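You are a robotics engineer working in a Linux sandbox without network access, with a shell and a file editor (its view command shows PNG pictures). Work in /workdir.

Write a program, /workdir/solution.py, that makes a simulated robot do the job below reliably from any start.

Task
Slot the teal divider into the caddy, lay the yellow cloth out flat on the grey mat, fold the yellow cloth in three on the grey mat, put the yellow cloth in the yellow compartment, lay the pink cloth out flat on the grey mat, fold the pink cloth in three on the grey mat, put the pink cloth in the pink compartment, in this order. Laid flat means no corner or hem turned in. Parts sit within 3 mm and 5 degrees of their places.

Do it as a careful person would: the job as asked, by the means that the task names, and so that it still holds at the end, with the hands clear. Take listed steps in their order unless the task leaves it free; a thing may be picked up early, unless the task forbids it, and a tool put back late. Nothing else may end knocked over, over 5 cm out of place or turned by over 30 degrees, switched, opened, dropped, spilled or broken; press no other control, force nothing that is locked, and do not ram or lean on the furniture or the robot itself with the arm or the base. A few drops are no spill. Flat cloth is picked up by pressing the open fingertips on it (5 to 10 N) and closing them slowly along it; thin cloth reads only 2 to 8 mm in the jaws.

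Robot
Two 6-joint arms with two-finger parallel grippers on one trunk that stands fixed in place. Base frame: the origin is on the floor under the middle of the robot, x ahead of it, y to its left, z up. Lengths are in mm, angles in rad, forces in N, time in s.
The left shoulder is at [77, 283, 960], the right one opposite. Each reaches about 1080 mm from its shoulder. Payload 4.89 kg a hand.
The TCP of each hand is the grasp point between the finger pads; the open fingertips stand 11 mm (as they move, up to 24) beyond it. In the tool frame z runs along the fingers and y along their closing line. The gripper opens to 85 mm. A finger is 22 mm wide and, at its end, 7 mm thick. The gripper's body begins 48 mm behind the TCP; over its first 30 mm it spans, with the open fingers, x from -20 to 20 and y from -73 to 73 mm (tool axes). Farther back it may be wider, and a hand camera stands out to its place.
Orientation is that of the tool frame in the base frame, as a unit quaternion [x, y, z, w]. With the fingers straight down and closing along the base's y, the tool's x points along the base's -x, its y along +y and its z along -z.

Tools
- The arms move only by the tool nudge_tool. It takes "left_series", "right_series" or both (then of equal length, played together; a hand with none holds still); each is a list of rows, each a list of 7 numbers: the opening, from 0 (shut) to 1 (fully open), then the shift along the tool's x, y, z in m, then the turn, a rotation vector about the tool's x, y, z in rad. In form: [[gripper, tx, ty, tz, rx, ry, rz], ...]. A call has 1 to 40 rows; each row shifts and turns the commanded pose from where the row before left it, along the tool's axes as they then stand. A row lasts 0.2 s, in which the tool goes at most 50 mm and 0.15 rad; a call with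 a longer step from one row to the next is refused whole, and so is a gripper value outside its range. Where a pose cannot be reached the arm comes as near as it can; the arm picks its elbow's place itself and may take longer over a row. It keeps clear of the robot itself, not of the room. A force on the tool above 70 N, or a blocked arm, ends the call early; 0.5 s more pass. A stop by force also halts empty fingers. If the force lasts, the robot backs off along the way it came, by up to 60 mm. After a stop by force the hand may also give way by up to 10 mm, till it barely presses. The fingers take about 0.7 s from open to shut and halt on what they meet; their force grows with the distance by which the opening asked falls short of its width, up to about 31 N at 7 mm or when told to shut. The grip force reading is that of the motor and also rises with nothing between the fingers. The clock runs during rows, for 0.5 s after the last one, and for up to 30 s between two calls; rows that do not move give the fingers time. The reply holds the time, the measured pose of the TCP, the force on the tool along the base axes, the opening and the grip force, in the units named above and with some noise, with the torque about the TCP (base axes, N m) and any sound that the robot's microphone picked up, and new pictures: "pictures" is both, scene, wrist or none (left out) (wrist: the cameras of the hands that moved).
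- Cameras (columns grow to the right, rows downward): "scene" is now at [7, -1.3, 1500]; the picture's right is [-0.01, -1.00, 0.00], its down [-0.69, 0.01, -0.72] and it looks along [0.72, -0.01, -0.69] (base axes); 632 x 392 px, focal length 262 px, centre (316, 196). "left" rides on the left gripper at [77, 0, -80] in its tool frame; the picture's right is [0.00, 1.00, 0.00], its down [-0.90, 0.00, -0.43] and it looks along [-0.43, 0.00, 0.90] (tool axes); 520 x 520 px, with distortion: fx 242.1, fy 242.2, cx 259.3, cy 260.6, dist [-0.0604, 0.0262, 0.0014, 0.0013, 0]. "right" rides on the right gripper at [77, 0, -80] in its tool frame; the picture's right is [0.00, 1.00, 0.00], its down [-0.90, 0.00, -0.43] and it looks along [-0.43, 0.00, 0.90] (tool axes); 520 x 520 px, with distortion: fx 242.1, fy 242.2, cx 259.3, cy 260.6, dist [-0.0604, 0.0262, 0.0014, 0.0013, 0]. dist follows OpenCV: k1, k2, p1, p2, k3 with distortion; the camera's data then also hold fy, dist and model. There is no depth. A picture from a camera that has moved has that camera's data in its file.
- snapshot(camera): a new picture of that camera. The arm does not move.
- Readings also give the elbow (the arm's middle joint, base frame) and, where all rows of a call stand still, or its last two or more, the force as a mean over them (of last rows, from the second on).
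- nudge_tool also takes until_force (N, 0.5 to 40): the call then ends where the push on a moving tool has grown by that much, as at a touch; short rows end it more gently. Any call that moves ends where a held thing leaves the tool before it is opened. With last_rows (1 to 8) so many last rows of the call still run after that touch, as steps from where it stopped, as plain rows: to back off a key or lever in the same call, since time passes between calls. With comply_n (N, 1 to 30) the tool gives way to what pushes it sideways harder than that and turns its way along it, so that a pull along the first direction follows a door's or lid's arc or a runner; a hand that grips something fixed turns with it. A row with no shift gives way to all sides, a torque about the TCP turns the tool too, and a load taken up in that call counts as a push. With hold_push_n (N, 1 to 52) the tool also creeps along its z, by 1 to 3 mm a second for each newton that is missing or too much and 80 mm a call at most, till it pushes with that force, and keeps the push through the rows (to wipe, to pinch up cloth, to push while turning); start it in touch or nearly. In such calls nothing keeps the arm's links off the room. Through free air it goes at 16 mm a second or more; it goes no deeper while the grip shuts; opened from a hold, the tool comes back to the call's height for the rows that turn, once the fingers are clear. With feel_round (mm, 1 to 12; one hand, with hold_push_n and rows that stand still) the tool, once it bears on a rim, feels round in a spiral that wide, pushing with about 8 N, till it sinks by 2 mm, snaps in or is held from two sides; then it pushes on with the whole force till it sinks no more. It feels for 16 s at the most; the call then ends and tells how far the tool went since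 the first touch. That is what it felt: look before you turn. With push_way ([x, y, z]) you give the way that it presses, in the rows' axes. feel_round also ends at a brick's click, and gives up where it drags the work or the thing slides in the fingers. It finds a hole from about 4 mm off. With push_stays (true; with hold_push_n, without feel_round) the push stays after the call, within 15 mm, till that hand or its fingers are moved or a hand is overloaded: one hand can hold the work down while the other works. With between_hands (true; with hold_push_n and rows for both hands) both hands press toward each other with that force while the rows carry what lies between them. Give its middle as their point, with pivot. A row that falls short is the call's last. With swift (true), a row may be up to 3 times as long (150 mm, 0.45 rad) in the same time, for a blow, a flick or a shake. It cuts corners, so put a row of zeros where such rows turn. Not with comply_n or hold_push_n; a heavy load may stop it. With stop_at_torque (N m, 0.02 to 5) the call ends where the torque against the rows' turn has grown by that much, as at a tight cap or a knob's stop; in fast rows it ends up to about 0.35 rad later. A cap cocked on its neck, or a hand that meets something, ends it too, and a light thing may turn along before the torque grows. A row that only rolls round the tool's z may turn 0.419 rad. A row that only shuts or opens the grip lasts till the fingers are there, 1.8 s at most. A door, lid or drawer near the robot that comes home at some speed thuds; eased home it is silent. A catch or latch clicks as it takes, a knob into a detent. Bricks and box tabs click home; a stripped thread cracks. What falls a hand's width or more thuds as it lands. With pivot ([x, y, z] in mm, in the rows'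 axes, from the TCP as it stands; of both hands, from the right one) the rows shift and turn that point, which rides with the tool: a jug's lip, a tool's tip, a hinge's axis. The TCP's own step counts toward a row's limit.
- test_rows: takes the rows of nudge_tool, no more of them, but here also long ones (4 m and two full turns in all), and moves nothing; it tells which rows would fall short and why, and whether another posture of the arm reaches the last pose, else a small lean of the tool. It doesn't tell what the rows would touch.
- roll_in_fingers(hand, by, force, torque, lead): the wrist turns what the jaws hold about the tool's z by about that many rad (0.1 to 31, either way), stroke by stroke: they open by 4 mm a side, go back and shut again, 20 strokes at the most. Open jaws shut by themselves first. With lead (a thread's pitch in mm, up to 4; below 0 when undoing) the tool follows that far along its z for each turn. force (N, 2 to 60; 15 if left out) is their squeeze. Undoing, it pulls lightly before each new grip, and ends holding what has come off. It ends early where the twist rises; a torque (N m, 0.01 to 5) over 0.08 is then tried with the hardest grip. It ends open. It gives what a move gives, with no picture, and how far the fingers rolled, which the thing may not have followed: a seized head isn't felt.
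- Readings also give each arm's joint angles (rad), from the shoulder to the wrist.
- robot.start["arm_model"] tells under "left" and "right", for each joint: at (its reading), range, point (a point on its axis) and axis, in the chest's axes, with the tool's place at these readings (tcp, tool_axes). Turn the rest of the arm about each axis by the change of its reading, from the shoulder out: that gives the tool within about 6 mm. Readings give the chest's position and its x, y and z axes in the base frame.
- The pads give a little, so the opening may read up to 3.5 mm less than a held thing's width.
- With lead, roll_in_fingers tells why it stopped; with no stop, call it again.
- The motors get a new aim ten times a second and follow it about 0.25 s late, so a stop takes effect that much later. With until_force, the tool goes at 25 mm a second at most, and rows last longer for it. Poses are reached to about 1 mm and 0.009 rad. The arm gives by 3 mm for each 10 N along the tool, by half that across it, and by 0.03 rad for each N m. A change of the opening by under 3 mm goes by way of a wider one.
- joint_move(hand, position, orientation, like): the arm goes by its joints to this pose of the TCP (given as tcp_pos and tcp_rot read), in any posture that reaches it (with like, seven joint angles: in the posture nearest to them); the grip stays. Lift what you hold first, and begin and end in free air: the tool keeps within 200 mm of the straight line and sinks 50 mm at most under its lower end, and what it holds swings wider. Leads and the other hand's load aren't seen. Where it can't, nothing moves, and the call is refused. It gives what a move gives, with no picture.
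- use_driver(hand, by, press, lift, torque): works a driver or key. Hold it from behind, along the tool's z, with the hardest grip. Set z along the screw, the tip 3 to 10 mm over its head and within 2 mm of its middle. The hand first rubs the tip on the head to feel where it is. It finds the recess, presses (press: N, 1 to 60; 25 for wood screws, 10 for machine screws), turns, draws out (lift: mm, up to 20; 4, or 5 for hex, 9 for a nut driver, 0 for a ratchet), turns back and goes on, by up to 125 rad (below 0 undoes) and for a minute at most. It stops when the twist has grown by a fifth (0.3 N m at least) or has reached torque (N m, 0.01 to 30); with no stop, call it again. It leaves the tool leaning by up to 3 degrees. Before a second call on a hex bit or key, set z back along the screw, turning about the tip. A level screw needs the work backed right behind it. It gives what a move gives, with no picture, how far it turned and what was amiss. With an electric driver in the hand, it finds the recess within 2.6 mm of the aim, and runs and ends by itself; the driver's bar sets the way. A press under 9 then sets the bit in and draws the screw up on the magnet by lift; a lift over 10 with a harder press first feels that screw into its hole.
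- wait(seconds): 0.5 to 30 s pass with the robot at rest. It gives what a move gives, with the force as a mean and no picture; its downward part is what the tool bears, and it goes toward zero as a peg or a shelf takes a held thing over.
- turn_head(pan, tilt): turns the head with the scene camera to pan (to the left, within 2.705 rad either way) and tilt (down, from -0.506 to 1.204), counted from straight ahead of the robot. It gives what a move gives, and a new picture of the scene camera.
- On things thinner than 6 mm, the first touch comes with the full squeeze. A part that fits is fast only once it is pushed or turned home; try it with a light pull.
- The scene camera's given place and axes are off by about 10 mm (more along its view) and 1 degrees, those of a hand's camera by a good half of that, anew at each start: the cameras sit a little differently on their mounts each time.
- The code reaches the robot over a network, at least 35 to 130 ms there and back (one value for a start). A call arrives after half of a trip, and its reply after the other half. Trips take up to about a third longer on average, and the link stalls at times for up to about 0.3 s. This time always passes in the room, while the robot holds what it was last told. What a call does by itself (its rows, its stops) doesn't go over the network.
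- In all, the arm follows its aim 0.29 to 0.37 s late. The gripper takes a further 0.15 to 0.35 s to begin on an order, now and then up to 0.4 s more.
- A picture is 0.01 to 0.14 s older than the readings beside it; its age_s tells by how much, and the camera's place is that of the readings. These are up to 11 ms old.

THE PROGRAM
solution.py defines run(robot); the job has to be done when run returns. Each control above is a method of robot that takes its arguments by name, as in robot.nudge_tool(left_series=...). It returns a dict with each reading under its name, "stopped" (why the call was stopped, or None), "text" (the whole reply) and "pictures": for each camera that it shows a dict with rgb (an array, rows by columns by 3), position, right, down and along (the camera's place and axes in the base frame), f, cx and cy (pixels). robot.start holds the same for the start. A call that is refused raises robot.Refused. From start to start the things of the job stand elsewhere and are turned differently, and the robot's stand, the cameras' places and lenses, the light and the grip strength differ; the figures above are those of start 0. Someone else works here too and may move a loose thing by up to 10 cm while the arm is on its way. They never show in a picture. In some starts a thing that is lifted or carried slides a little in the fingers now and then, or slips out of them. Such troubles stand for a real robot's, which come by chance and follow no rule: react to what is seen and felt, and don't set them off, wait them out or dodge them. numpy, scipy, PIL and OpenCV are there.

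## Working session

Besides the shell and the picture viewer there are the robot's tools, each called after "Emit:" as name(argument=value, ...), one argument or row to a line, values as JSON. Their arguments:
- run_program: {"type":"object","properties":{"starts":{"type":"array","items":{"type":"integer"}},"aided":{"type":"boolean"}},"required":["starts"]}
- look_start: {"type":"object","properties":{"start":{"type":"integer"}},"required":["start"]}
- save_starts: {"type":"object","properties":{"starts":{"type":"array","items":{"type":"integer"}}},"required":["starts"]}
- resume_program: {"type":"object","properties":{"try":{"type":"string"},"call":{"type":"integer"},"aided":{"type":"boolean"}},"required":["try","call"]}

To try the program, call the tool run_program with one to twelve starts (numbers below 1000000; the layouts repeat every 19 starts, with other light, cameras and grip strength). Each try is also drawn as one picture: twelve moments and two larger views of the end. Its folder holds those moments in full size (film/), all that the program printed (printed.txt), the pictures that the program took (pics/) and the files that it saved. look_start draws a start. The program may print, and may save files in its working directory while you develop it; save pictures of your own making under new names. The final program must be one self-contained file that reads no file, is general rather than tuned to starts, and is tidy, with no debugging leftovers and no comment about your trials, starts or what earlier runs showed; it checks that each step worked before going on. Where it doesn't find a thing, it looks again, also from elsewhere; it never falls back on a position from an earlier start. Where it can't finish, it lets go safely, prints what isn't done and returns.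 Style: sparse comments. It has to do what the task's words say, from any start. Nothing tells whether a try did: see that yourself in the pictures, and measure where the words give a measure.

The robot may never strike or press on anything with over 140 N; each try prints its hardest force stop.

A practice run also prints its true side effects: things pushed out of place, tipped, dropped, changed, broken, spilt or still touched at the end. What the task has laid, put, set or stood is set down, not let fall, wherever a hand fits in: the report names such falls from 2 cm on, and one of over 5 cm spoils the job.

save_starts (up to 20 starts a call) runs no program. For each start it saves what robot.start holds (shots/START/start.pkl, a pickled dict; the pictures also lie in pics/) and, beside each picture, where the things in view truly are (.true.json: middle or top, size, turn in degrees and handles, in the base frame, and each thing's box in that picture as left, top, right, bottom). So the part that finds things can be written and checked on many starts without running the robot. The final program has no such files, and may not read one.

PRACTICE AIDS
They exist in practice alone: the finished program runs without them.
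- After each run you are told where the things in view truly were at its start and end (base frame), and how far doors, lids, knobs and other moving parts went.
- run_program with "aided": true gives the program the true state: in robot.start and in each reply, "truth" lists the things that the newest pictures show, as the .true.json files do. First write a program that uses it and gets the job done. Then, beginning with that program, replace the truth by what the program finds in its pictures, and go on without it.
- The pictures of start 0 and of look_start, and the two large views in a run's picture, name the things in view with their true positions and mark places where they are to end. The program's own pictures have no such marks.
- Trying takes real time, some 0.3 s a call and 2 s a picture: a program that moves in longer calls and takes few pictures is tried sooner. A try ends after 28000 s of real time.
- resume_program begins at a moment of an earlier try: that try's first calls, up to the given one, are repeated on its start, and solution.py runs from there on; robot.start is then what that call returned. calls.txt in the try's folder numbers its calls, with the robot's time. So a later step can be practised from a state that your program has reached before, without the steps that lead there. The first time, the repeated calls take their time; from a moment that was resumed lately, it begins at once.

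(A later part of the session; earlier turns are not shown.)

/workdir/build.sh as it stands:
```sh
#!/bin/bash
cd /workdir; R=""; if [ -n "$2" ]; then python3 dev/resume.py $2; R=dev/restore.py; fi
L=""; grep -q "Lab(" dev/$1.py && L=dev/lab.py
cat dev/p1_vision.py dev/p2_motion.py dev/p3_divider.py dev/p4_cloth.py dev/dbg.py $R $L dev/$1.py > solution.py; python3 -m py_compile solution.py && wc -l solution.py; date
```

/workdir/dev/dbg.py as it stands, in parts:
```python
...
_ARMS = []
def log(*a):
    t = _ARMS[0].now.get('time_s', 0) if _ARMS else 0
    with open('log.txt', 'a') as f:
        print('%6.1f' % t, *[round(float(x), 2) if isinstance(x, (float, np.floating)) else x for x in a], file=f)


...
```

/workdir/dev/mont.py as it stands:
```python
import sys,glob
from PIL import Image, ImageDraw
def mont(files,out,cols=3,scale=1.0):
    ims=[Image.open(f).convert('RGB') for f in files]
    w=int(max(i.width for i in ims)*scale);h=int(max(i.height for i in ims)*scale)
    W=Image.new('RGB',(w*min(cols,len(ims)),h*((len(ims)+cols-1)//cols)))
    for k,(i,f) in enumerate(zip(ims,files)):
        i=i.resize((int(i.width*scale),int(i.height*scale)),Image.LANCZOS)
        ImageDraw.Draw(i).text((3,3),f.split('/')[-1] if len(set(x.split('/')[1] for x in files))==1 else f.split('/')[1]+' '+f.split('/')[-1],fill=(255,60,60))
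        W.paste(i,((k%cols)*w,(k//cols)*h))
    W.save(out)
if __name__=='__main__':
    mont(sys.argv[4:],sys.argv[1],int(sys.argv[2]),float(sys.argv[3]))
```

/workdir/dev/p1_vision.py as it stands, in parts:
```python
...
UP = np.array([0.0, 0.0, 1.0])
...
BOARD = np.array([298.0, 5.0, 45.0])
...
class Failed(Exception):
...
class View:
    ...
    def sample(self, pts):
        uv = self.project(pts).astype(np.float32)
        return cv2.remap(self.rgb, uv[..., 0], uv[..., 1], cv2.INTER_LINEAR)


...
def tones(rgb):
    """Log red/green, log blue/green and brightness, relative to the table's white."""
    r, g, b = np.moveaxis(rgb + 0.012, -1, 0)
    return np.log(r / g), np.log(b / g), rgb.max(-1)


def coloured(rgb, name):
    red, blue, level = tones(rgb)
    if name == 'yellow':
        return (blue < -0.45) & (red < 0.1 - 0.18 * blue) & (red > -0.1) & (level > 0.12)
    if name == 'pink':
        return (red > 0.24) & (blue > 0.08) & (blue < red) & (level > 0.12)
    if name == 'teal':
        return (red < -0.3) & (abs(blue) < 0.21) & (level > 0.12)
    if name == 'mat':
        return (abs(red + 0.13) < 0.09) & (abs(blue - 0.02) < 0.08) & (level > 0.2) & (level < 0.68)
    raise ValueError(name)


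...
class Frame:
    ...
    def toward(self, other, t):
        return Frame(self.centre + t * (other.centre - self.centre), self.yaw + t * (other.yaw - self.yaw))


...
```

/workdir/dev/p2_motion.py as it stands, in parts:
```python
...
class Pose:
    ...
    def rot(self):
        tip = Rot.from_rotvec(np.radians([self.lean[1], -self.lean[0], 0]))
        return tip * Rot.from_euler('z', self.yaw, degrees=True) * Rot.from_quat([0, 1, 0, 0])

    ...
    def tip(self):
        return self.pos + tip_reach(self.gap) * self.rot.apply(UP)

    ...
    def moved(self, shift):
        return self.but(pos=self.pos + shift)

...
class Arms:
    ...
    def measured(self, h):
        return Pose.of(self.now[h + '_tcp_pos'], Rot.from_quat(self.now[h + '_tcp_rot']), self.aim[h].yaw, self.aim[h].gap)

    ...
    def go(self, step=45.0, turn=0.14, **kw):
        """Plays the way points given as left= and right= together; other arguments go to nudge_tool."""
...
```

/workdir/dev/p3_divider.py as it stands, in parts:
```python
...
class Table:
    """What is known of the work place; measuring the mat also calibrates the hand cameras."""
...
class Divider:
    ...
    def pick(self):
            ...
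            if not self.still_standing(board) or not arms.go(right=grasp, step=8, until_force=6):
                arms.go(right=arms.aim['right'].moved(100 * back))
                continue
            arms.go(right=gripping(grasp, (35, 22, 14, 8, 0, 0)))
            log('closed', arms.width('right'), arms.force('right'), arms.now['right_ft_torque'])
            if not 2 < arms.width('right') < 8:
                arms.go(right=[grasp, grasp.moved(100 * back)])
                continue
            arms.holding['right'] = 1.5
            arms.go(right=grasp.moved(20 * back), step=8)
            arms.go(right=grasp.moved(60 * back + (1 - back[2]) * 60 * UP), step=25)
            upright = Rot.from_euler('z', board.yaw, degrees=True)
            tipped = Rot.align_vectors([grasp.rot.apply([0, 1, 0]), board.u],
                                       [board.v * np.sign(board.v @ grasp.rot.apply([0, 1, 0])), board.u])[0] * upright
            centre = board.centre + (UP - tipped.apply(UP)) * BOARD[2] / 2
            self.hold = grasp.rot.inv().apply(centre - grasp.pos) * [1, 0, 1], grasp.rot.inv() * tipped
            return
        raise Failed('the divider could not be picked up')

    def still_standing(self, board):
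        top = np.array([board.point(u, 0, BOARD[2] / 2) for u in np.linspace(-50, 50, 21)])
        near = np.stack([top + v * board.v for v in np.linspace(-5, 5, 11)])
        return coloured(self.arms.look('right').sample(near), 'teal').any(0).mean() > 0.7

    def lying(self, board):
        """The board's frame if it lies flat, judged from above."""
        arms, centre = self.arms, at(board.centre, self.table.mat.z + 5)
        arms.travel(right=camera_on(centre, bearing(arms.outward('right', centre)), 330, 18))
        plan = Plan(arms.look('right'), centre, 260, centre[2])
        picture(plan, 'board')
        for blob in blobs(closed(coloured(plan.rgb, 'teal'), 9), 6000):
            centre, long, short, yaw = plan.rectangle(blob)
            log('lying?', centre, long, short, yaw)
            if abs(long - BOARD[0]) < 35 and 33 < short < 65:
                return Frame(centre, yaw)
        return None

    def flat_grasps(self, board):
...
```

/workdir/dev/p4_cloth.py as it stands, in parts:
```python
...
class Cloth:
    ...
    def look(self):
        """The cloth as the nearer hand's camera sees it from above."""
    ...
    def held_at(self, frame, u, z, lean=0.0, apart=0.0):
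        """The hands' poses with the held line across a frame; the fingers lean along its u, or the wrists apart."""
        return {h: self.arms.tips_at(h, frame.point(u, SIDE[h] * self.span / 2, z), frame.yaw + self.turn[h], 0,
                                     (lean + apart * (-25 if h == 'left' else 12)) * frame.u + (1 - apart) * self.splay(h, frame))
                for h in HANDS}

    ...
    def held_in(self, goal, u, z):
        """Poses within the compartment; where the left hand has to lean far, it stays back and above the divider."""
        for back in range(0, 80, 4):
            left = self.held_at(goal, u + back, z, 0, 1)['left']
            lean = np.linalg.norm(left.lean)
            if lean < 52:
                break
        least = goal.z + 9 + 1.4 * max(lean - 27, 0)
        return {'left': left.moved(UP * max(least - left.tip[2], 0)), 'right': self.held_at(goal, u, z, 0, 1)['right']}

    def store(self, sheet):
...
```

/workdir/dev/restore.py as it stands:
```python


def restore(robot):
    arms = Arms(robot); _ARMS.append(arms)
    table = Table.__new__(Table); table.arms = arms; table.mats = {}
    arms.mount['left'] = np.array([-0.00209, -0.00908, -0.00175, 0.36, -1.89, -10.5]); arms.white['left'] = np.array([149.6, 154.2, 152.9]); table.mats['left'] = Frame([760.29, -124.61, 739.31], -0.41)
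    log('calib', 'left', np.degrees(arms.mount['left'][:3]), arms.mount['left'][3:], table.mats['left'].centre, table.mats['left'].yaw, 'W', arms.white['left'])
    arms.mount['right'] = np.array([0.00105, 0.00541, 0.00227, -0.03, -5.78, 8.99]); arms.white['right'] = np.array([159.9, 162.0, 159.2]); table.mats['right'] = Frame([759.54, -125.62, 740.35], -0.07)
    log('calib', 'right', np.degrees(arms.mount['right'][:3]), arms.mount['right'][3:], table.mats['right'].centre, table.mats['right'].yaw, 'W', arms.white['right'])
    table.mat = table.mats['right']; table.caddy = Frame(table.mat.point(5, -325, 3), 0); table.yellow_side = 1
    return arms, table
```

View /workdir/v/a.png

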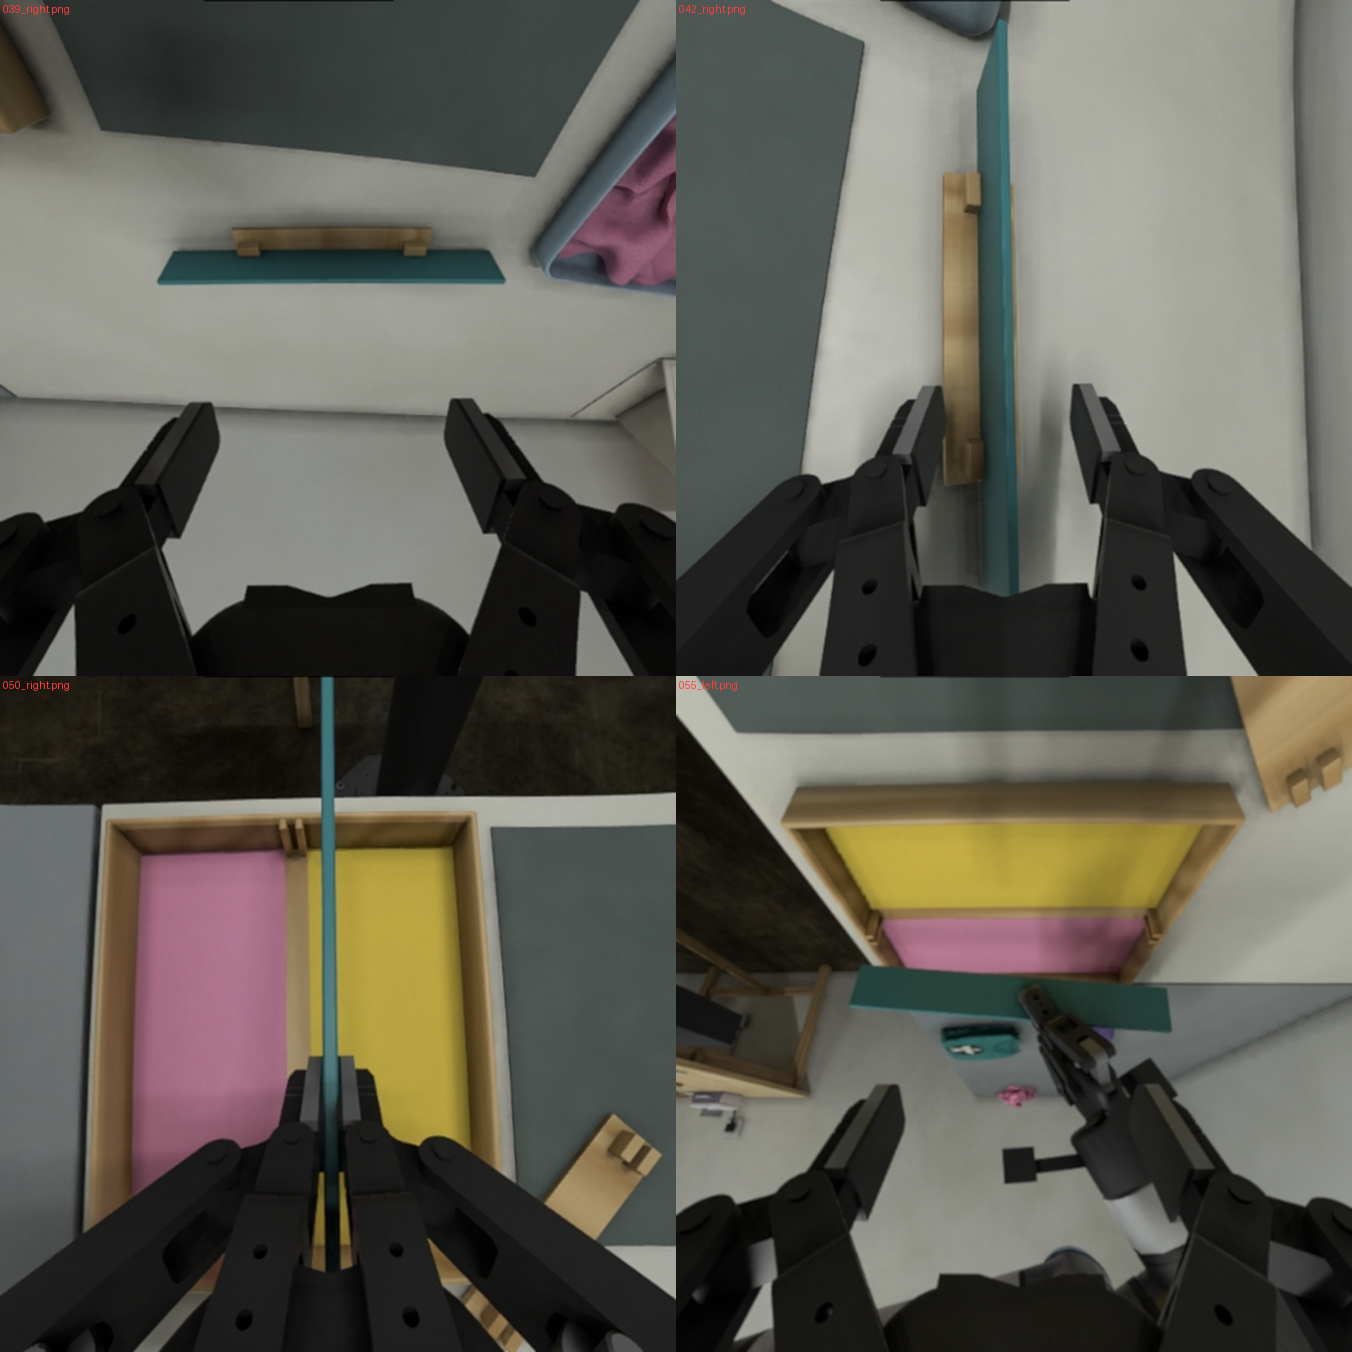

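```bash
cd /workdir && cp dev/p3_divider.py dev/p3_035.py && cp dev/p4_cloth.py dev/p4_035.py && python3 - <<'E'
import re
p='dev/p1_vision.py'; s=open(p).read()
s=s.replace("""    if name == 'mat':
""","""    if name == 'wood':
        return (red > 0.09) & (blue < -0.15) & (level > 0.12)
    if name == 'mat':
""")
open(p,'w').write(s)
p='dev/p3_divider.py'; s=open(p).read()
s=s.replace("""            arms.holding['right'] = 1.5
            arms.go(right=grasp.moved(20 * back), step=8)
            arms.go(right=grasp.moved(60 * back + (1 - back[2]) * 60 * UP), step=25)
            upright""","""            arms.holding['right'] = 1.5
            upright""")
s=s.replace("""            self.hold = grasp.rot.inv().apply(centre - grasp.pos) * [1, 0, 1], grasp.rot.inv() * tipped
            return
        raise Failed('the divider could not be picked up')
""","""            self.hold = grasp.rot.inv().apply(centre - grasp.pos) * [1, 0, 1], grasp.rot.inv() * tipped
            self.draw_out(grasp, -across)
            return
        raise Failed('the divider could not be picked up')

    def draw_out(self, grasp, aside):
        \"\"\"Lifts the board out of its rest; a rest that hangs on is set down again.\"\"\"
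        arms, (offset, turn) = self.arms, self.hold
        free = grasp.moved(-32 * grasp.rot.apply(UP))
        feet = np.array([[[u, v, -BOARD[2] / 2] for u in range(-80, 81, 5)] for v in (-15, 15)])
        for _ in range(4):
            arms.go(right=free, step=8)
            arms.go(right=[free.moved(28 * aside)] * 3, step=14)
            tool = arms.measured('right')
            rgb = arms.look('right').sample(tool.pos + (feet @ turn.as_matrix().T + offset) @ tool.rot.as_matrix().T)
            log('NOTE rest', coloured(rgb, 'wood').mean(1), (tones(rgb)[2] > 0.25).mean(1))
            if coloured(rgb, 'wood').mean(1).min() < 0.25:
                break
            arms.go(right=free, step=14)
            arms.go(right=grasp.toward(free, 0.25), step=8, until_force=3)
        arms.go(right=arms.aim['right'].moved(35 * UP), step=25)
""")
open(p,'w').write(s)
p='dev/p4_cloth.py'; s=open(p).read()
s=s.replace("""        least = goal.z + 9 + 1.4 * max(lean - 27, 0)
        return {'left': left.moved(UP * max(least - left.tip[2], 0)), 'right': self.held_at(goal, u, z, 0, 1)['right']}
""","""        left = left.moved(UP * max(goal.z + 9 + 1.4 * max(lean - 27, 0) - left.tip[2], 0))
        right = self.held_at(goal, u, z, 0, 1)['right']
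        stretch = np.linalg.norm(left.tip - right.tip) - self.span
        return {'left': left, 'right': right.moved((1.5 * stretch + back / 8) * goal.v)}
""")
open(p,'w').write(s)
E
cat > dev/e25.py <<'E'


def run(robot):
    arms = Arms(robot); _ARMS.append(arms)
    table = Table(arms)
    try:
        d = Divider(table)
        d.pick()
        arms.look('right'); arms.look('scene')
    except (Failed, Slipped) as e:
        log('FAILED', e)
E
./build.sh e25
```

```text
1709 solution.py
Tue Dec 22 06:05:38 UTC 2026
```

```bash
cd /workdir && python3 - <<'E'
p='dev/p4_cloth.py'; s=open(p).read()
s=s.replace("""        stretch = np.linalg.norm(left.tip - right.tip) - self.span
        return {'left': left, 'right': right.moved((1.5 * stretch + back / 8) * goal.v)}
""","""        slack = np.linalg.norm(left.tip - right.tip) - self.span + min(back / 3, 5)
        return {'left': left.moved(-0.4 * slack * goal.v), 'right': right.moved(0.6 * slack * goal.v)}
""")
open(p,'w').write(s)
E
./build.sh e25; python3 dev/mock.py 0 2 14
```

```text
1709 solution.py
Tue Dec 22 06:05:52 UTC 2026
0 lay: clr 43 reach 8 wx 128 | store: clr 77 reach 3 wx 123 | lay: clr 60 reach 0 wx 152 | relay: clr 145 reach 4 wx 147 | side-90,1: clr 41 reach 9 wx 128 | side90,1: clr 79 reach 8 wx 128 | fold: clr 141 reach 10 wx 157 | store: clr 77 reach 6 wx 148 | back: clr 77 reach 11 wx 117 | one: clr 79 reach 16 wx 47 | lump: clr 315 reach 11 wx 47 | rem: clr 77 reach 9 wx 142 |
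2 lay: clr 55 reach -13 wx 128 | store: clr 77 reach -9 wx 123 | lay: clr 68 reach -2 wx 161 | relay: clr 145 reach -18 wx 161 | side-90,-1: clr 66 reach 2 wx 161 | side-90,1: clr 60 reach -15 wx 128 | side90,1: clr 59 reach -13 wx 128 | fold: clr 141 reach 9 wx 184 | store: clr 77 reach 7 wx 166 | back: clr 77 reach 9 wx 117 | one: clr 79 reach 10 wx 18 | lump: clr 224 reach 10 wx 37 | rem: clr 77 reach 8 wx 142 |
14 lay: clr 55 reach 53 wx 128 | store: clr 77 reach 2 wx 123 | lay: clr 55 reach 10 wx 191 | relay: clr 145 reach 10 wx 191 | side-90,1: clr 57 reach 9 wx 128 | side90,1: clr 62 reach 21 wx 128 | fold: clr 141 reach 8 wx 219 | store: clr 77 reach 7 wx 200 | back: clr 77 reach 11 wx 117 | one: clr 79 reach 15 wx 65 | lump: clr 253 reach 15 wx 65 | rem: clr 77 reach 35 wx 142 |
```

Emit:
run_program(
  starts=[12,31,50,69,88,107,126,145,0,19,38,57],
)

```text
start 12: the program ran to its end; ended at 57 s after 33 calls; force stops 0; side effects: none; picture: runs/036_start12/film.png
truly, at the start (base frame, mm): caddy divider middle [958.0, 84.0, 768.0], turned -84.0 degrees; yellow cloth middle [685.0, 377.0, 756.0]; grey mat top [710.0, 75.0, 742.0], turned -90.0 degrees; yellow compartment top [715.0, -185.0, 745.0], turned -90.0 degrees; pink cloth middle [859.0, 370.0, 757.0]; pink compartment top [715.0, -315.0, 745.0], turned -90.0 degrees; cloth caddy middle [715.0, -250.0, 760.0], turned -90.0 degrees; wash tub middle [774.0, 375.0, 757.0], turned -93.0 degrees; tin middle [665.0, 570.0, 749.0], turned -78.0 degrees; ring cutter middle [765.0, 570.0, 750.0], turned -90.0 degrees; pink box right front ear middle [639.0, 668.0, 741.0], turned to -0.0 degrees (shut 90.0, open 0.0)
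truly, at the end (base frame, mm): caddy divider middle [934.0, 69.0, 763.0], turned -83.0 degrees; yellow cloth middle [685.0, 377.0, 756.0]; grey mat top [710.0, 75.0, 742.0], turned -90.0 degrees; pink cloth middle [859.0, 370.0, 757.0]; divider rest middle [971.0, 84.0, 749.0], turned -84.0 degrees; cloth caddy middle [715.0, -250.0, 760.0], turned -90.0 degrees; wash tub middle [774.0, 375.0, 757.0], turned -93.0 degrees; tin middle [665.0, 570.0, 749.0], turned -78.0 degrees; pink box right front ear middle [639.0, 668.0, 741.0], turned to -0.0 degrees (shut 90.0, open 0.0); ring cutter middle [765.0, 570.0, 750.0], turned -90.0 degrees
truly, parts that move: pink box right front ear turns from 90 (shut) to 0 (open) degrees: -0 at the start, -0 to -0 on the way, -0 at the end

start 31: the program ran to its end; ended at 56 s after 37 calls; force stops 0; side effects: caddy divider is still touched; picture: runs/036_start31/film.png
truly, at the start (base frame, mm): caddy divider middle [958.0, 84.0, 768.0], turned -84.0 degrees; yellow cloth middle [685.0, 377.0, 756.0]; grey mat top [710.0, 75.0, 742.0], turned -90.0 degrees; yellow compartment top [715.0, -185.0, 745.0], turned -90.0 degrees; pink cloth middle [859.0, 370.0, 757.0]; pink compartment top [715.0, -315.0, 745.0], turned -90.0 degrees; cloth caddy middle [715.0, -250.0, 760.0], turned -90.0 degrees; tin middle [665.0, 570.0, 749.0], turned -78.0 degrees; wash tub middle [774.0, 375.0, 757.0], turned -93.0 degrees; ring cutter middle [765.0, 570.0, 750.0], turned -90.0 degrees; pink box right front ear middle [639.0, 668.0, 741.0], turned to -0.0 degrees (shut 90.0, open 0.0); pink box right side middle [741.0, 668.0, 741.0], turned to 0.0 degrees (shut 90.0, open 0.0); pink box right back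 ear middle [843.0, 668.0, 741.0], turned to 0.0 degrees (shut 90.0, open 0.0)
truly, at the end (base frame, mm): caddy divider middle [928.0, 71.0, 835.0], turned -84.0 degrees; yellow cloth middle [685.0, 377.0, 756.0]; grey mat top [710.0, 75.0, 742.0], turned -90.0 degrees; yellow compartment top [715.0, -185.0, 745.0], turned -90.0 degrees; pink cloth middle [859.0, 370.0, 757.0]; divider rest middle [972.0, 84.0, 749.0], turned -84.0 degrees; cloth caddy middle [715.0, -250.0, 760.0], turned -90.0 degrees; tin middle [665.0, 570.0, 749.0], turned -78.0 degrees; wash tub middle [774.0, 375.0, 757.0], turned -93.0 degrees; pink box right front ear middle [639.0, 668.0, 741.0], turned to -0.0 degrees (shut 90.0, open 0.0); ring cutter middle [765.0, 570.0, 750.0], turned -90.0 degrees
truly, parts that move: pink box right front ear turns from 90 (shut) to 0 (open) degrees: -0 at the start, -0 to -0 on the way, -0 at the end; pink box right side turns from 90 (shut) to 0 (open) degrees: 0 at the start, 0 to 0 on the way, 0 at the end; pink box right back ear turns from 90 (shut) to 0 (open) degrees: 0 at the start, 0 to 0 on the way, 0 at the end

start 50: the program ran to its end; ended at 57 s after 37 calls; force stops 0; side effects: caddy divider is still touched; picture: runs/036_start50/film.png
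truly, at the start (base frame, mm): caddy divider middle [958.0, 84.0, 768.0], turned -84.0 degrees; yellow cloth middle [685.0, 377.0, 756.0]; grey mat top [710.0, 75.0, 742.0], turned -90.0 degrees; yellow compartment top [715.0, -185.0, 745.0], turned -90.0 degrees; pink cloth middle [859.0, 370.0, 757.0]; pink compartment top [715.0, -315.0, 745.0], turned -90.0 degrees; cloth caddy middle [715.0, -250.0, 760.0], turned -90.0 degrees; wash tub middle [774.0, 375.0, 757.0], turned -93.0 degrees
truly, at the end (base frame, mm): caddy divider middle [928.0, 71.0, 835.0], turned -84.0 degrees; yellow cloth middle [685.0, 377.0, 756.0]; grey mat top [710.0, 75.0, 742.0], turned -90.0 degrees; yellow compartment top [715.0, -185.0, 745.0], turned -90.0 degrees; pink cloth middle [859.0, 370.0, 757.0]; divider rest middle [972.0, 84.0, 749.0], turned -84.0 degrees; cloth caddy middle [715.0, -250.0, 760.0], turned -90.0 degrees; tin middle [665.0, 570.0, 749.0], turned -78.0 degrees; wash tub middle [774.0, 375.0, 757.0], turned -93.0 degrees; pink box right front ear middle [639.0, 668.0, 741.0], turned to -0.0 degrees (shut 90.0, open 0.0); ring cutter middle [765.0, 570.0, 750.0], turned -90.0 degrees
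truly, parts that move: pink box right front ear turns from 90 (shut) to 0 (open) degrees: -0 at the start, -0 to -0 on the way, -0 at the end

start 69: the program ran to its end; ended at 57 s after 37 calls; force stops 0; side effects: caddy divider is still touched; picture: runs/036_start69/film.png
truly, at the start (base frame, mm): caddy divider middle [958.0, 84.0, 768.0], turned -84.0 degrees; yellow cloth middle [685.0, 377.0, 756.0]; grey mat top [710.0, 75.0, 742.0], turned -90.0 degrees; yellow compartment top [715.0, -185.0, 745.0], turned -90.0 degrees; pink cloth middle [859.0, 370.0, 757.0]; pink compartment top [715.0, -315.0, 745.0], turned -90.0 degrees; tin middle [665.0, 570.0, 749.0], turned -78.0 degrees; cloth caddy middle [715.0, -250.0, 760.0], turned -90.0 degrees; ring cutter middle [765.0, 570.0, 750.0], turned -90.0 degrees; wash tub middle [774.0, 375.0, 757.0], turned -93.0 degrees; pink box right front ear middle [639.0, 668.0, 741.0], turned to -0.0 degrees (shut 90.0, open 0.0); pink box right side middle [741.0, 668.0, 741.0], turned to 0.0 degrees (shut 90.0, open 0.0)
truly, at the end (base frame, mm): caddy divider middle [928.0, 71.0, 835.0], turned -84.0 degrees; yellow cloth middle [685.0, 377.0, 756.0]; grey mat top [710.0, 75.0, 742.0], turned -90.0 degrees; yellow compartment top [715.0, -185.0, 745.0], turned -90.0 degrees; pink cloth middle [859.0, 370.0, 757.0]; divider rest middle [973.0, 85.0, 749.0], turned -84.0 degrees; cloth caddy middle [715.0, -250.0, 760.0], turned -90.0 degrees; tin middle [665.0, 570.0, 749.0], turned -78.0 degrees; wash tub middle [774.0, 375.0, 757.0], turned -93.0 degrees; pink box right front ear middle [639.0, 668.0, 741.0], turned to -0.0 degrees (shut 90.0, open 0.0); ring cutter middle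 [765.0, 570.0, 750.0], turned -90.0 degrees
truly, parts that move: pink box right front ear turns from 90 (shut) to 0 (open) degrees: -0 at the start, -0 to -0 on the way, -0 at the end; pink box right side turns from 90 (shut) to 0 (open) degrees: 0 at the start, 0 to 0 on the way, 0 at the end

start 88: the program ran to its end; ended at 58 s after 37 calls; force stops 0; side effects: caddy divider is still touched; picture: runs/036_start88/film.png
truly, at the start (base frame, mm): caddy divider middle [958.0, 84.0, 768.0], turned -84.0 degrees; yellow cloth middle [685.0, 377.0, 756.0]; grey mat top [710.0, 75.0, 742.0], turned -90.0 degrees; yellow compartment top [715.0, -185.0, 745.0], turned -90.0 degrees; pink cloth middle [859.0, 370.0, 757.0]; pink compartment top [715.0, -315.0, 745.0], turned -90.0 degrees; wash tub middle [774.0, 375.0, 757.0], turned -93.0 degrees; tin middle [665.0, 570.0, 749.0], turned -78.0 degrees; ring cutter middle [765.0, 570.0, 750.0], turned -90.0 degrees; cloth caddy middle [715.0, -250.0, 760.0], turned -90.0 degrees; pink box right side middle [741.0, 668.0, 741.0], turned to 0.0 degrees (shut 90.0, open 0.0); pink box right front ear middle [639.0, 668.0, 741.0], turned to -0.0 degrees (shut 90.0, open 0.0); pink box right back ear middle [843.0, 668.0, 741.0], turned to 0.0 degrees (shut 90.0, open 0.0)
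truly, at the end (base frame, mm): caddy divider middle [928.0, 71.0, 834.0], turned -84.0 degrees; yellow cloth middle [685.0, 377.0, 756.0]; grey mat top [710.0, 75.0, 742.0], turned -90.0 degrees; yellow compartment top [715.0, -185.0, 745.0], turned -90.0 degrees; pink cloth middle [859.0, 370.0, 757.0]; divider rest middle [972.0, 83.0, 749.0], turned -84.0 degrees; cloth caddy middle [715.0, -250.0, 760.0], turned -90.0 degrees; tin middle [665.0, 570.0, 749.0], turned -78.0 degrees; wash tub middle [774.0, 375.0, 757.0], turned -93.0 degrees; pink box right front ear middle [639.0, 668.0, 741.0], turned to -0.0 degrees (shut 90.0, open 0.0); ring cutter middle [765.0, 570.0, 750.0], turned -90.0 degrees
truly, parts that move: pink box right side turns from 90 (shut) to 0 (open) degrees: 0 at the start, 0 to 0 on the way, 0 at the end; pink box right front ear turns from 90 (shut) to 0 (open) degrees: -0 at the start, -0 to -0 on the way, -0 at the end; pink box right back ear turns from 90 (shut) to 0 (open) degrees: 0 at the start, 0 to 0 on the way, 0 at the end

start 107: the program ran to its end; ended at 60 s after 37 calls; force stops 0; side effects: caddy divider is still touched; picture: runs/036_start107/film.png
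truly, at the start (base frame, mm): caddy divider middle [958.0, 84.0, 768.0], turned -84.0 degrees; yellow cloth middle [685.0, 377.0, 756.0]; grey mat top [710.0, 75.0, 742.0], turned -90.0 degrees; yellow compartment top [715.0, -185.0, 745.0], turned -90.0 degrees; pink cloth middle [859.0, 370.0, 757.0]; pink compartment top [715.0, -315.0, 745.0], turned -90.0 degrees; wash tub middle [774.0, 375.0, 757.0], turned -93.0 degrees; cloth caddy middle [715.0, -250.0, 760.0], turned -90.0 degrees; tin middle [665.0, 570.0, 749.0], turned -78.0 degrees; ring cutter middle [765.0, 570.0, 750.0], turned -90.0 degrees; pink box right front ear middle [639.0, 668.0, 741.0], turned to -0.0 degrees (shut 90.0, open 0.0); pink box right side middle [741.0, 668.0, 741.0], turned to 0.0 degrees (shut 90.0, open 0.0)
truly, at the end (base frame, mm): caddy divider middle [931.0, 66.0, 832.0], turned -84.0 degrees; yellow cloth middle [685.0, 377.0, 756.0]; grey mat top [710.0, 75.0, 742.0], turned -90.0 degrees; yellow compartment top [715.0, -185.0, 745.0], turned -90.0 degrees; pink cloth middle [859.0, 370.0, 757.0]; divider rest middle [972.0, 83.0, 749.0], turned -84.0 degrees; cloth caddy middle [715.0, -250.0, 760.0], turned -90.0 degrees; tin middle [665.0, 570.0, 749.0], turned -78.0 degrees; wash tub middle [774.0, 375.0, 757.0], turned -93.0 degrees; pink box right front ear middle [639.0, 668.0, 741.0], turned to -0.0 degrees (shut 90.0, open 0.0); ring cutter middle [765.0, 570.0, 750.0], turned -90.0 degrees
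truly, parts that move: pink box right front ear turns from 90 (shut) to 0 (open) degrees: -0 at the start, -0 to -0 on the way, -0 at the end; pink box right side turns from 90 (shut) to 0 (open) degrees: 0 at the start, 0 to 0 on the way, 0 at the end

start 126: the program ran to its end; ended at 64 s after 37 calls; force stops 0; side effects: caddy divider is still touched; picture: runs/036_start126/film.png
truly, at the start (base frame, mm): caddy divider middle [958.0, 84.0, 768.0], turned -84.0 degrees; yellow cloth middle [685.0, 377.0, 756.0]; grey mat top [710.0, 75.0, 742.0], turned -90.0 degrees; yellow compartment top [715.0, -185.0, 745.0], turned -90.0 degrees; pink cloth middle [859.0, 370.0, 757.0]; pink compartment top [715.0, -315.0, 745.0], turned -90.0 degrees; cloth caddy middle [715.0, -250.0, 760.0], turned -90.0 degrees; tin middle [665.0, 570.0, 749.0], turned -78.0 degrees; wash tub middle [774.0, 375.0, 757.0], turned -93.0 degrees; ring cutter middle [765.0, 570.0, 750.0], turned -90.0 degrees; pink box right front ear middle [639.0, 668.0, 741.0], turned to -0.0 degrees (shut 90.0, open 0.0); pink box right side middle [741.0, 668.0, 741.0], turned to 0.0 degrees (shut 90.0, open 0.0)
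truly, at the end (base frame, mm): caddy divider middle [929.0, 65.0, 834.0], turned -84.0 degrees; yellow cloth middle [685.0, 377.0, 756.0]; grey mat top [710.0, 75.0, 742.0], turned -90.0 degrees; yellow compartment top [715.0, -185.0, 745.0], turned -90.0 degrees; pink cloth middle [859.0, 370.0, 757.0]; divider rest middle [971.0, 82.0, 749.0], turned -84.0 degrees; cloth caddy middle [715.0, -250.0, 760.0], turned -90.0 degrees; tin middle [665.0, 570.0, 749.0], turned -78.0 degrees; wash tub middle [774.0, 375.0, 757.0], turned -93.0 degrees; pink box right front ear middle [639.0, 668.0, 741.0], turned to -0.0 degrees (shut 90.0, open 0.0); ring cutter middle [765.0, 570.0, 750.0], turned -90.0 degrees
truly, parts that move: pink box right front ear turns from 90 (shut) to 0 (open) degrees: -0 at the start, -0 to -0 on the way, -0 at the end; pink box right side turns from 90 (shut) to 0 (open) degrees: 0 at the start, 0 to 0 on the way, 0 at the end

start 145: the program ran to its end; ended at 61 s after 37 calls; force stops 0; side effects: caddy divider is still touched; picture: runs/036_start145/film.png
truly, at the start (base frame, mm): caddy divider middle [958.0, 84.0, 768.0], turned -84.0 degrees; yellow cloth middle [685.0, 377.0, 756.0]; grey mat top [710.0, 75.0, 742.0], turned -90.0 degrees; yellow compartment top [715.0, -185.0, 745.0], turned -90.0 degrees; pink cloth middle [859.0, 370.0, 757.0]; pink compartment top [715.0, -315.0, 745.0], turned -90.0 degrees; cloth caddy middle [715.0, -250.0, 760.0], turned -90.0 degrees; wash tub middle [774.0, 375.0, 757.0], turned -93.0 degrees; tin middle [665.0, 570.0, 749.0], turned -78.0 degrees; ring cutter middle [765.0, 570.0, 750.0], turned -90.0 degrees
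truly, at the end (base frame, mm): caddy divider middle [930.0, 65.0, 831.0], turned -84.0 degrees; yellow cloth middle [685.0, 377.0, 756.0]; grey mat top [710.0, 75.0, 742.0], turned -90.0 degrees; yellow compartment top [715.0, -185.0, 745.0], turned -90.0 degrees; pink cloth middle [859.0, 370.0, 757.0]; divider rest middle [971.0, 82.0, 749.0], turned -84.0 degrees; cloth caddy middle [715.0, -250.0, 760.0], turned -90.0 degrees; tin middle [665.0, 570.0, 749.0], turned -78.0 degrees; wash tub middle [774.0, 375.0, 757.0], turned -93.0 degrees; pink box right front ear middle [639.0, 668.0, 741.0], turned to -0.0 degrees (shut 90.0, open 0.0); ring cutter middle [765.0, 570.0, 750.0], turned -90.0 degrees
truly, parts that move: pink box right front ear turns from 90 (shut) to 0 (open) degrees: -0 at the start, -0 to -0 on the way, -0 at the end

start 0: the program ran to its end; ended at 58 s after 37 calls; force stops 0; side effects: caddy divider is still touched; picture: runs/036_start0/film.png
truly, at the start (base frame, mm): caddy divider middle [1021.0, -112.0, 768.0], turned -69.0 degrees; yellow cloth middle [703.0, 300.0, 756.0]; grey mat top [760.0, -25.0, 742.0], turned -90.0 degrees; yellow compartment top [765.0, -285.0, 745.0], turned -90.0 degrees; pink cloth middle [877.0, 318.0, 757.0]; pink compartment top [765.0, -415.0, 745.0], turned -90.0 degrees; tin middle [715.0, 470.0, 749.0], turned -78.0 degrees; wash tub middle [792.0, 311.0, 757.0], turned -85.0 degrees; ring cutter middle [815.0, 470.0, 750.0], turned -90.0 degrees; pink box right front ear middle [689.0, 568.0, 741.0], turned to -0.0 degrees (shut 90.0, open 0.0); pink box right side middle [791.0, 568.0, 741.0], turned to 0.0 degrees (shut 90.0, open 0.0); cloth caddy middle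 [765.0, -350.0, 760.0], turned -90.0 degrees; pink box right back ear middle [893.0, 568.0, 741.0], turned to 0.0 degrees (shut 90.0, open 0.0)
truly, at the end (base frame, mm): caddy divider middle [989.0, -124.0, 839.0], turned -69.0 degrees; yellow cloth middle [703.0, 300.0, 756.0]; grey mat top [760.0, -25.0, 742.0], turned -90.0 degrees; yellow compartment top [765.0, -285.0, 745.0], turned -90.0 degrees; pink cloth middle [877.0, 318.0, 757.0]; divider rest middle [1034.0, -108.0, 749.0], turned -69.0 degrees; cloth caddy middle [765.0, -350.0, 760.0], turned -90.0 degrees; tin middle [715.0, 470.0, 749.0], turned -78.0 degrees; pink box right front ear middle [689.0, 568.0, 741.0], turned to -0.0 degrees (shut 90.0, open 0.0); pink box inner wall middle [633.0, 680.0, 741.0], turned to -0.0 degrees (shut 90.0, open 0.0); pink box wall top middle [661.0, 680.0, 741.0], turned to -0.0 degrees (shut 90.0, open 0.0); pink box front wall middle [690.0, 680.0, 741.0], turned to -0.0 degrees (shut 90.0, open 0.0)
truly, parts that move: pink box right front ear turns from 90 (shut) to 0 (open) degrees: -0 at the start, -0 to -0 on the way, -0 at the end; pink box right side turns from 90 (shut) to 0 (open) degrees: 0 at the start, 0 to 0 on the way, 0 at the end; pink box right back ear turns from 90 (shut) to 0 (open) degrees: 0 at the start, 0 to 0 on the way, 0 at the end; pink box inner wall turns from 90 (shut) to 0 (open) degrees: -0 at the start, -0 to -0 on the way, -0 at the end; pink box wall top turns from 90 (shut) to 0 (open) degrees: -0 at the start, -0 to -0 on the way, -0 at the end; pink box front wall turns from 90 (shut) to 0 (open) degrees: -0 at the start, -0 to -0 on the way, -0 at the end

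start 19: the program ran to its end; ended at 56 s after 37 calls; force stops 0; side effects: caddy divider is still touched; picture: runs/036_start19/film.png
truly, at the start (base frame, mm): caddy divider middle [1021.0, -112.0, 768.0], turned -69.0 degrees; yellow cloth middle [703.0, 300.0, 756.0]; grey mat top [760.0, -25.0, 742.0], turned -90.0 degrees; yellow compartment top [765.0, -285.0, 745.0], turned -90.0 degrees; pink cloth middle [877.0, 318.0, 757.0]; pink compartment top [765.0, -415.0, 745.0], turned -90.0 degrees; tin middle [715.0, 470.0, 749.0], turned -78.0 degrees; wash tub middle [792.0, 311.0, 757.0], turned -85.0 degrees; ring cutter middle [815.0, 470.0, 750.0], turned -90.0 degrees; cloth caddy middle [765.0, -350.0, 760.0], turned -90.0 degrees; pink box right front ear middle [689.0, 568.0, 741.0], turned to -0.0 degrees (shut 90.0, open 0.0); pink box right side middle [791.0, 568.0, 741.0], turned to 0.0 degrees (shut 90.0, open 0.0); pink box inner wall middle [633.0, 680.0, 741.0], turned to -0.0 degrees (shut 90.0, open 0.0); pink box wall top middle [661.0, 680.0, 741.0], turned to -0.0 degrees (shut 90.0, open 0.0); pink box front wall middle [690.0, 680.0, 741.0], turned to -0.0 degrees (shut 90.0, open 0.0)
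truly, at the end (base frame, mm): caddy divider middle [988.0, -125.0, 837.0], turned -68.0 degrees; yellow cloth middle [703.0, 300.0, 756.0]; grey mat top [760.0, -25.0, 742.0], turned -90.0 degrees; yellow compartment top [765.0, -285.0, 745.0], turned -90.0 degrees; pink cloth middle [877.0, 318.0, 757.0]; divider rest middle [1032.0, -108.0, 749.0], turned -68.0 degrees; cloth caddy middle [765.0, -350.0, 760.0], turned -90.0 degrees; tin middle [715.0, 470.0, 749.0], turned -78.0 degrees; pink box right front ear middle [689.0, 568.0, 741.0], turned to -0.0 degrees (shut 90.0, open 0.0); pink box inner wall middle [633.0, 680.0, 741.0], turned to -0.0 degrees (shut 90.0, open 0.0); pink box wall top middle [661.0, 680.0, 741.0], turned to -0.0 degrees (shut 90.0, open 0.0); pink box front wall middle [690.0, 680.0, 741.0], turned to -0.0 degrees (shut 90.0, open 0.0)
truly, parts that move: pink box right front ear turns from 90 (shut) to 0 (open) degrees: -0 at the start, -0 to -0 on the way, -0 at the end; pink box right side turns from 90 (shut) to 0 (open) degrees: 0 at the start, 0 to 0 on the way, 0 at the end; pink box inner wall turns from 90 (shut) to 0 (open) degrees: -0 at the start, -0 to -0 on the way, -0 at the end; pink box wall top turns from 90 (shut) to 0 (open) degrees: -0 at the start, -0 to -0 on the way, -0 at the end; pink box front wall turns from 90 (shut) to 0 (open) degrees: -0 at the start, -0 to -0 on the way, -0 at the end

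start 38: the program ran to its end; ended at 59 s after 37 calls; force stops 0; side effects: caddy divider is still touched; picture: runs/036_start38/film.png
truly, at the start (base frame, mm): caddy divider middle [1021.0, -112.0, 768.0], turned -69.0 degrees; yellow cloth middle [703.0, 300.0, 756.0]; grey mat top [760.0, -25.0, 742.0], turned -90.0 degrees; yellow compartment top [765.0, -285.0, 745.0], turned -90.0 degrees; pink cloth middle [877.0, 318.0, 757.0]; pink compartment top [765.0, -415.0, 745.0], turned -90.0 degrees; wash tub middle [792.0, 311.0, 757.0], turned -85.0 degrees; tin middle [715.0, 470.0, 749.0], turned -78.0 degrees; ring cutter middle [815.0, 470.0, 750.0], turned -90.0 degrees; pink box right front ear middle [689.0, 568.0, 741.0], turned to -0.0 degrees (shut 90.0, open 0.0); cloth caddy middle [765.0, -350.0, 760.0], turned -90.0 degrees
truly, at the end (base frame, mm): caddy divider middle [990.0, -125.0, 836.0], turned -68.0 degrees; yellow cloth middle [703.0, 300.0, 756.0]; grey mat top [760.0, -25.0, 742.0], turned -90.0 degrees; yellow compartment top [765.0, -285.0, 745.0], turned -90.0 degrees; pink cloth middle [877.0, 318.0, 757.0]; divider rest middle [1035.0, -107.0, 749.0], turned -68.0 degrees; cloth caddy middle [765.0, -350.0, 760.0], turned -90.0 degrees; tin middle [715.0, 470.0, 749.0], turned -78.0 degrees; pink box right front ear middle [689.0, 568.0, 741.0], turned to -0.0 degrees (shut 90.0, open 0.0); pink box inner wall middle [633.0, 680.0, 741.0], turned to -0.0 degrees (shut 90.0, open 0.0); pink box wall top middle [661.0, 680.0, 741.0], turned to -0.0 degrees (shut 90.0, open 0.0); pink box front wall middle [690.0, 680.0, 741.0], turned to -0.0 degrees (shut 90.0, open 0.0); ring cutter middle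 [815.0, 470.0, 750.0], turned -90.0 degrees
truly, parts that move: pink box right front ear turns from 90 (shut) to 0 (open) degrees: -0 at the start, -0 to -0 on the way, -0 at the end; pink box inner wall turns from 90 (shut) to 0 (open) degrees: -0 at the start, -0 to -0 on the way, -0 at the end; pink box wall top turns from 90 (shut) to 0 (open) degrees: -0 at the start, -0 to -0 on the way, -0 at the end; pink box front wall turns from 90 (shut) to 0 (open) degrees: -0 at the start, -0 to -0 on the way, -0 at the end

start 57: the program ran to its end; ended at 60 s after 37 calls; force stops 0; side effects: caddy divider is still touched; picture: runs/036_start57/film.png
truly, at the start (base frame, mm): caddy divider middle [1021.0, -112.0, 768.0], turned -69.0 degrees; yellow cloth middle [703.0, 300.0, 756.0]; grey mat top [760.0, -25.0, 742.0], turned -90.0 degrees; yellow compartment top [765.0, -285.0, 745.0], turned -90.0 degrees; pink cloth middle [877.0, 318.0, 757.0]; pink compartment top [765.0, -415.0, 745.0], turned -90.0 degrees; wash tub middle [792.0, 311.0, 757.0], turned -85.0 degrees; tin middle [715.0, 470.0, 749.0], turned -78.0 degrees; ring cutter middle [815.0, 470.0, 750.0], turned -90.0 degrees; cloth caddy middle [765.0, -350.0, 760.0], turned -90.0 degrees; pink box right front ear middle [689.0, 568.0, 741.0], turned to -0.0 degrees (shut 90.0, open 0.0); pink box right side middle [791.0, 568.0, 741.0], turned to 0.0 degrees (shut 90.0, open 0.0); pink box right back ear middle [893.0, 568.0, 741.0], turned to 0.0 degrees (shut 90.0, open 0.0)
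truly, at the end (base frame, mm): caddy divider middle [990.0, -124.0, 833.0], turned -69.0 degrees; yellow cloth middle [703.0, 300.0, 756.0]; grey mat top [760.0, -25.0, 742.0], turned -90.0 degrees; yellow compartment top [765.0, -285.0, 745.0], turned -90.0 degrees; pink cloth middle [877.0, 318.0, 757.0]; divider rest middle [1033.0, -108.0, 749.0], turned -69.0 degrees; cloth caddy middle [765.0, -350.0, 760.0], turned -90.0 degrees; tin middle [715.0, 470.0, 749.0], turned -78.0 degrees; pink box right front ear middle [689.0, 568.0, 741.0], turned to -0.0 degrees (shut 90.0, open 0.0); pink box inner wall middle [633.0, 680.0, 741.0], turned to -0.0 degrees (shut 90.0, open 0.0); pink box wall top middle [661.0, 680.0, 741.0], turned to -0.0 degrees (shut 90.0, open 0.0); pink box front wall middle [690.0, 680.0, 741.0], turned to -0.0 degrees (shut 90.0, open 0.0); ring cutter middle [815.0, 470.0, 750.0], turned -90.0 degrees
truly, parts that move: pink box right front ear turns from 90 (shut) to 0 (open) degrees: -0 at the start, -0 to -0 on the way, -0 at the end; pink box right side turns from 90 (shut) to 0 (open) degrees: 0 at the start, 0 to 0 on the way, 0 at the end; pink box right back ear turns from 90 (shut) to 0 (open) degrees: 0 at the start, 0 to 0 on the way, 0 at the end; pink box inner wall turns from 90 (shut) to 0 (open) degrees: -0 at the start, -0 to -0 on the way, -0 at the end; pink box wall top turns from 90 (shut) to 0 (open) degrees: -0 at the start, -0 to -0 on the way, -0 at the end; pink box front wall turns from 90 (shut) to 0 (open) degrees: -0 at the start, -0 to -0 on the way, -0 at the end
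```

```bash
cd /workdir && for d in runs/036_start*; do echo $d $(grep -E "closed|rest|LOST|FAILED|stopped" $d/log.txt | cut -c1-110| tr '\n' '|'); done; tail -8 runs/036_start12/calls.txt | cut -c1-300; python3 dev/mont.py v/a.png 2 1 runs/036_start12/film/1[01]*.png $(ls runs/036_start31/pics/*right.png | tail -2)
```

```text
runs/036_start0 53.6 closed 4.9 [-0.01 -0.08 0.31] [-0.02, 0.01, 0.02]| 56.5 NOTE rest [0. 0.58] [0.67 0.58]|
runs/036_start107 54.5 closed 4.8 [-0.21 0.07 1.45] [-0.04, 0.04, 0.04]| 58.4 NOTE rest [0. 0.61] [0.58 0.61]|
runs/036_start12 54.2 closed 4.8 [ 0.02 -0.07 0.52] [-0.02, -0.02, -0.01]| 57.3 LOST ['right'] [0.1]| 57.3 FAILED |
runs/036_start126 59.2 closed 5.2 [-0.12 0.08 2.05] [0.02, 0.02, -0.04]| 62.3 NOTE rest [0. 0.61] [0.64 0.61]|
runs/036_start145 56.3 closed 5.1 [-0.1 0.01 3.11] [-0.04, 0.05, -0.02]| 59.4 NOTE rest [0. 0.61] [0.61 0.61]|
runs/036_start19 52.0 closed 4.9 [0.05 0.09 0.54] [-0.02, 0.01, 0.01]| 55.0 NOTE rest [0. 0.55] [0.55 0.55]|
runs/036_start31 51.6 closed 4.7 [-0.17 0.19 1.76] [0.0, 0.04, 0.0]| 54.6 NOTE rest [0. 0.61] [0.64 0.76]|
runs/036_start38 53.9 closed 4.7 [-0.25 -0.01 1.54] [-0.02, 0.06, 0.01]| 57.1 NOTE rest [0. 0.55] [0.58 0.55]|
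runs/036_start50 53.1 closed 4.6 [-0.23 -0.06 0.44] [-0.02, 0.04, 0.02]| 56.0 NOTE rest [0. 0.61] [0.73 0.64]|
runs/036_start57 55.1 closed 4.7 [-0.37 -0.03 1.25] [-0.03, 0.06, -0.03]| 58.3 NOTE rest [0. 0.55] [0.58 0.55]|
runs/036_start69 52.9 closed 4.8 [-0.06 -0.11 0.34] [-0.04, 0.03, 0.02]| 55.8 NOTE rest [0. 0.61] [0.64 0.73]|
runs/036_start88 52.3 closed 4.6 [-0.07 0.05 1.37] [0.01, 0.04, 0.01]| 56.3 NOTE rest [0. 0.64] [0.64 0.64]|
26 44.4 s nudge_tool
27 44.5 s snapshot
28 48.4 s nudge_tool
29 48.5 s snapshot
30 51.0 s nudge_tool
31 54.2 s nudge_tool
32 55.8 s nudge_tool
33 57.3 s nudge_tool
```

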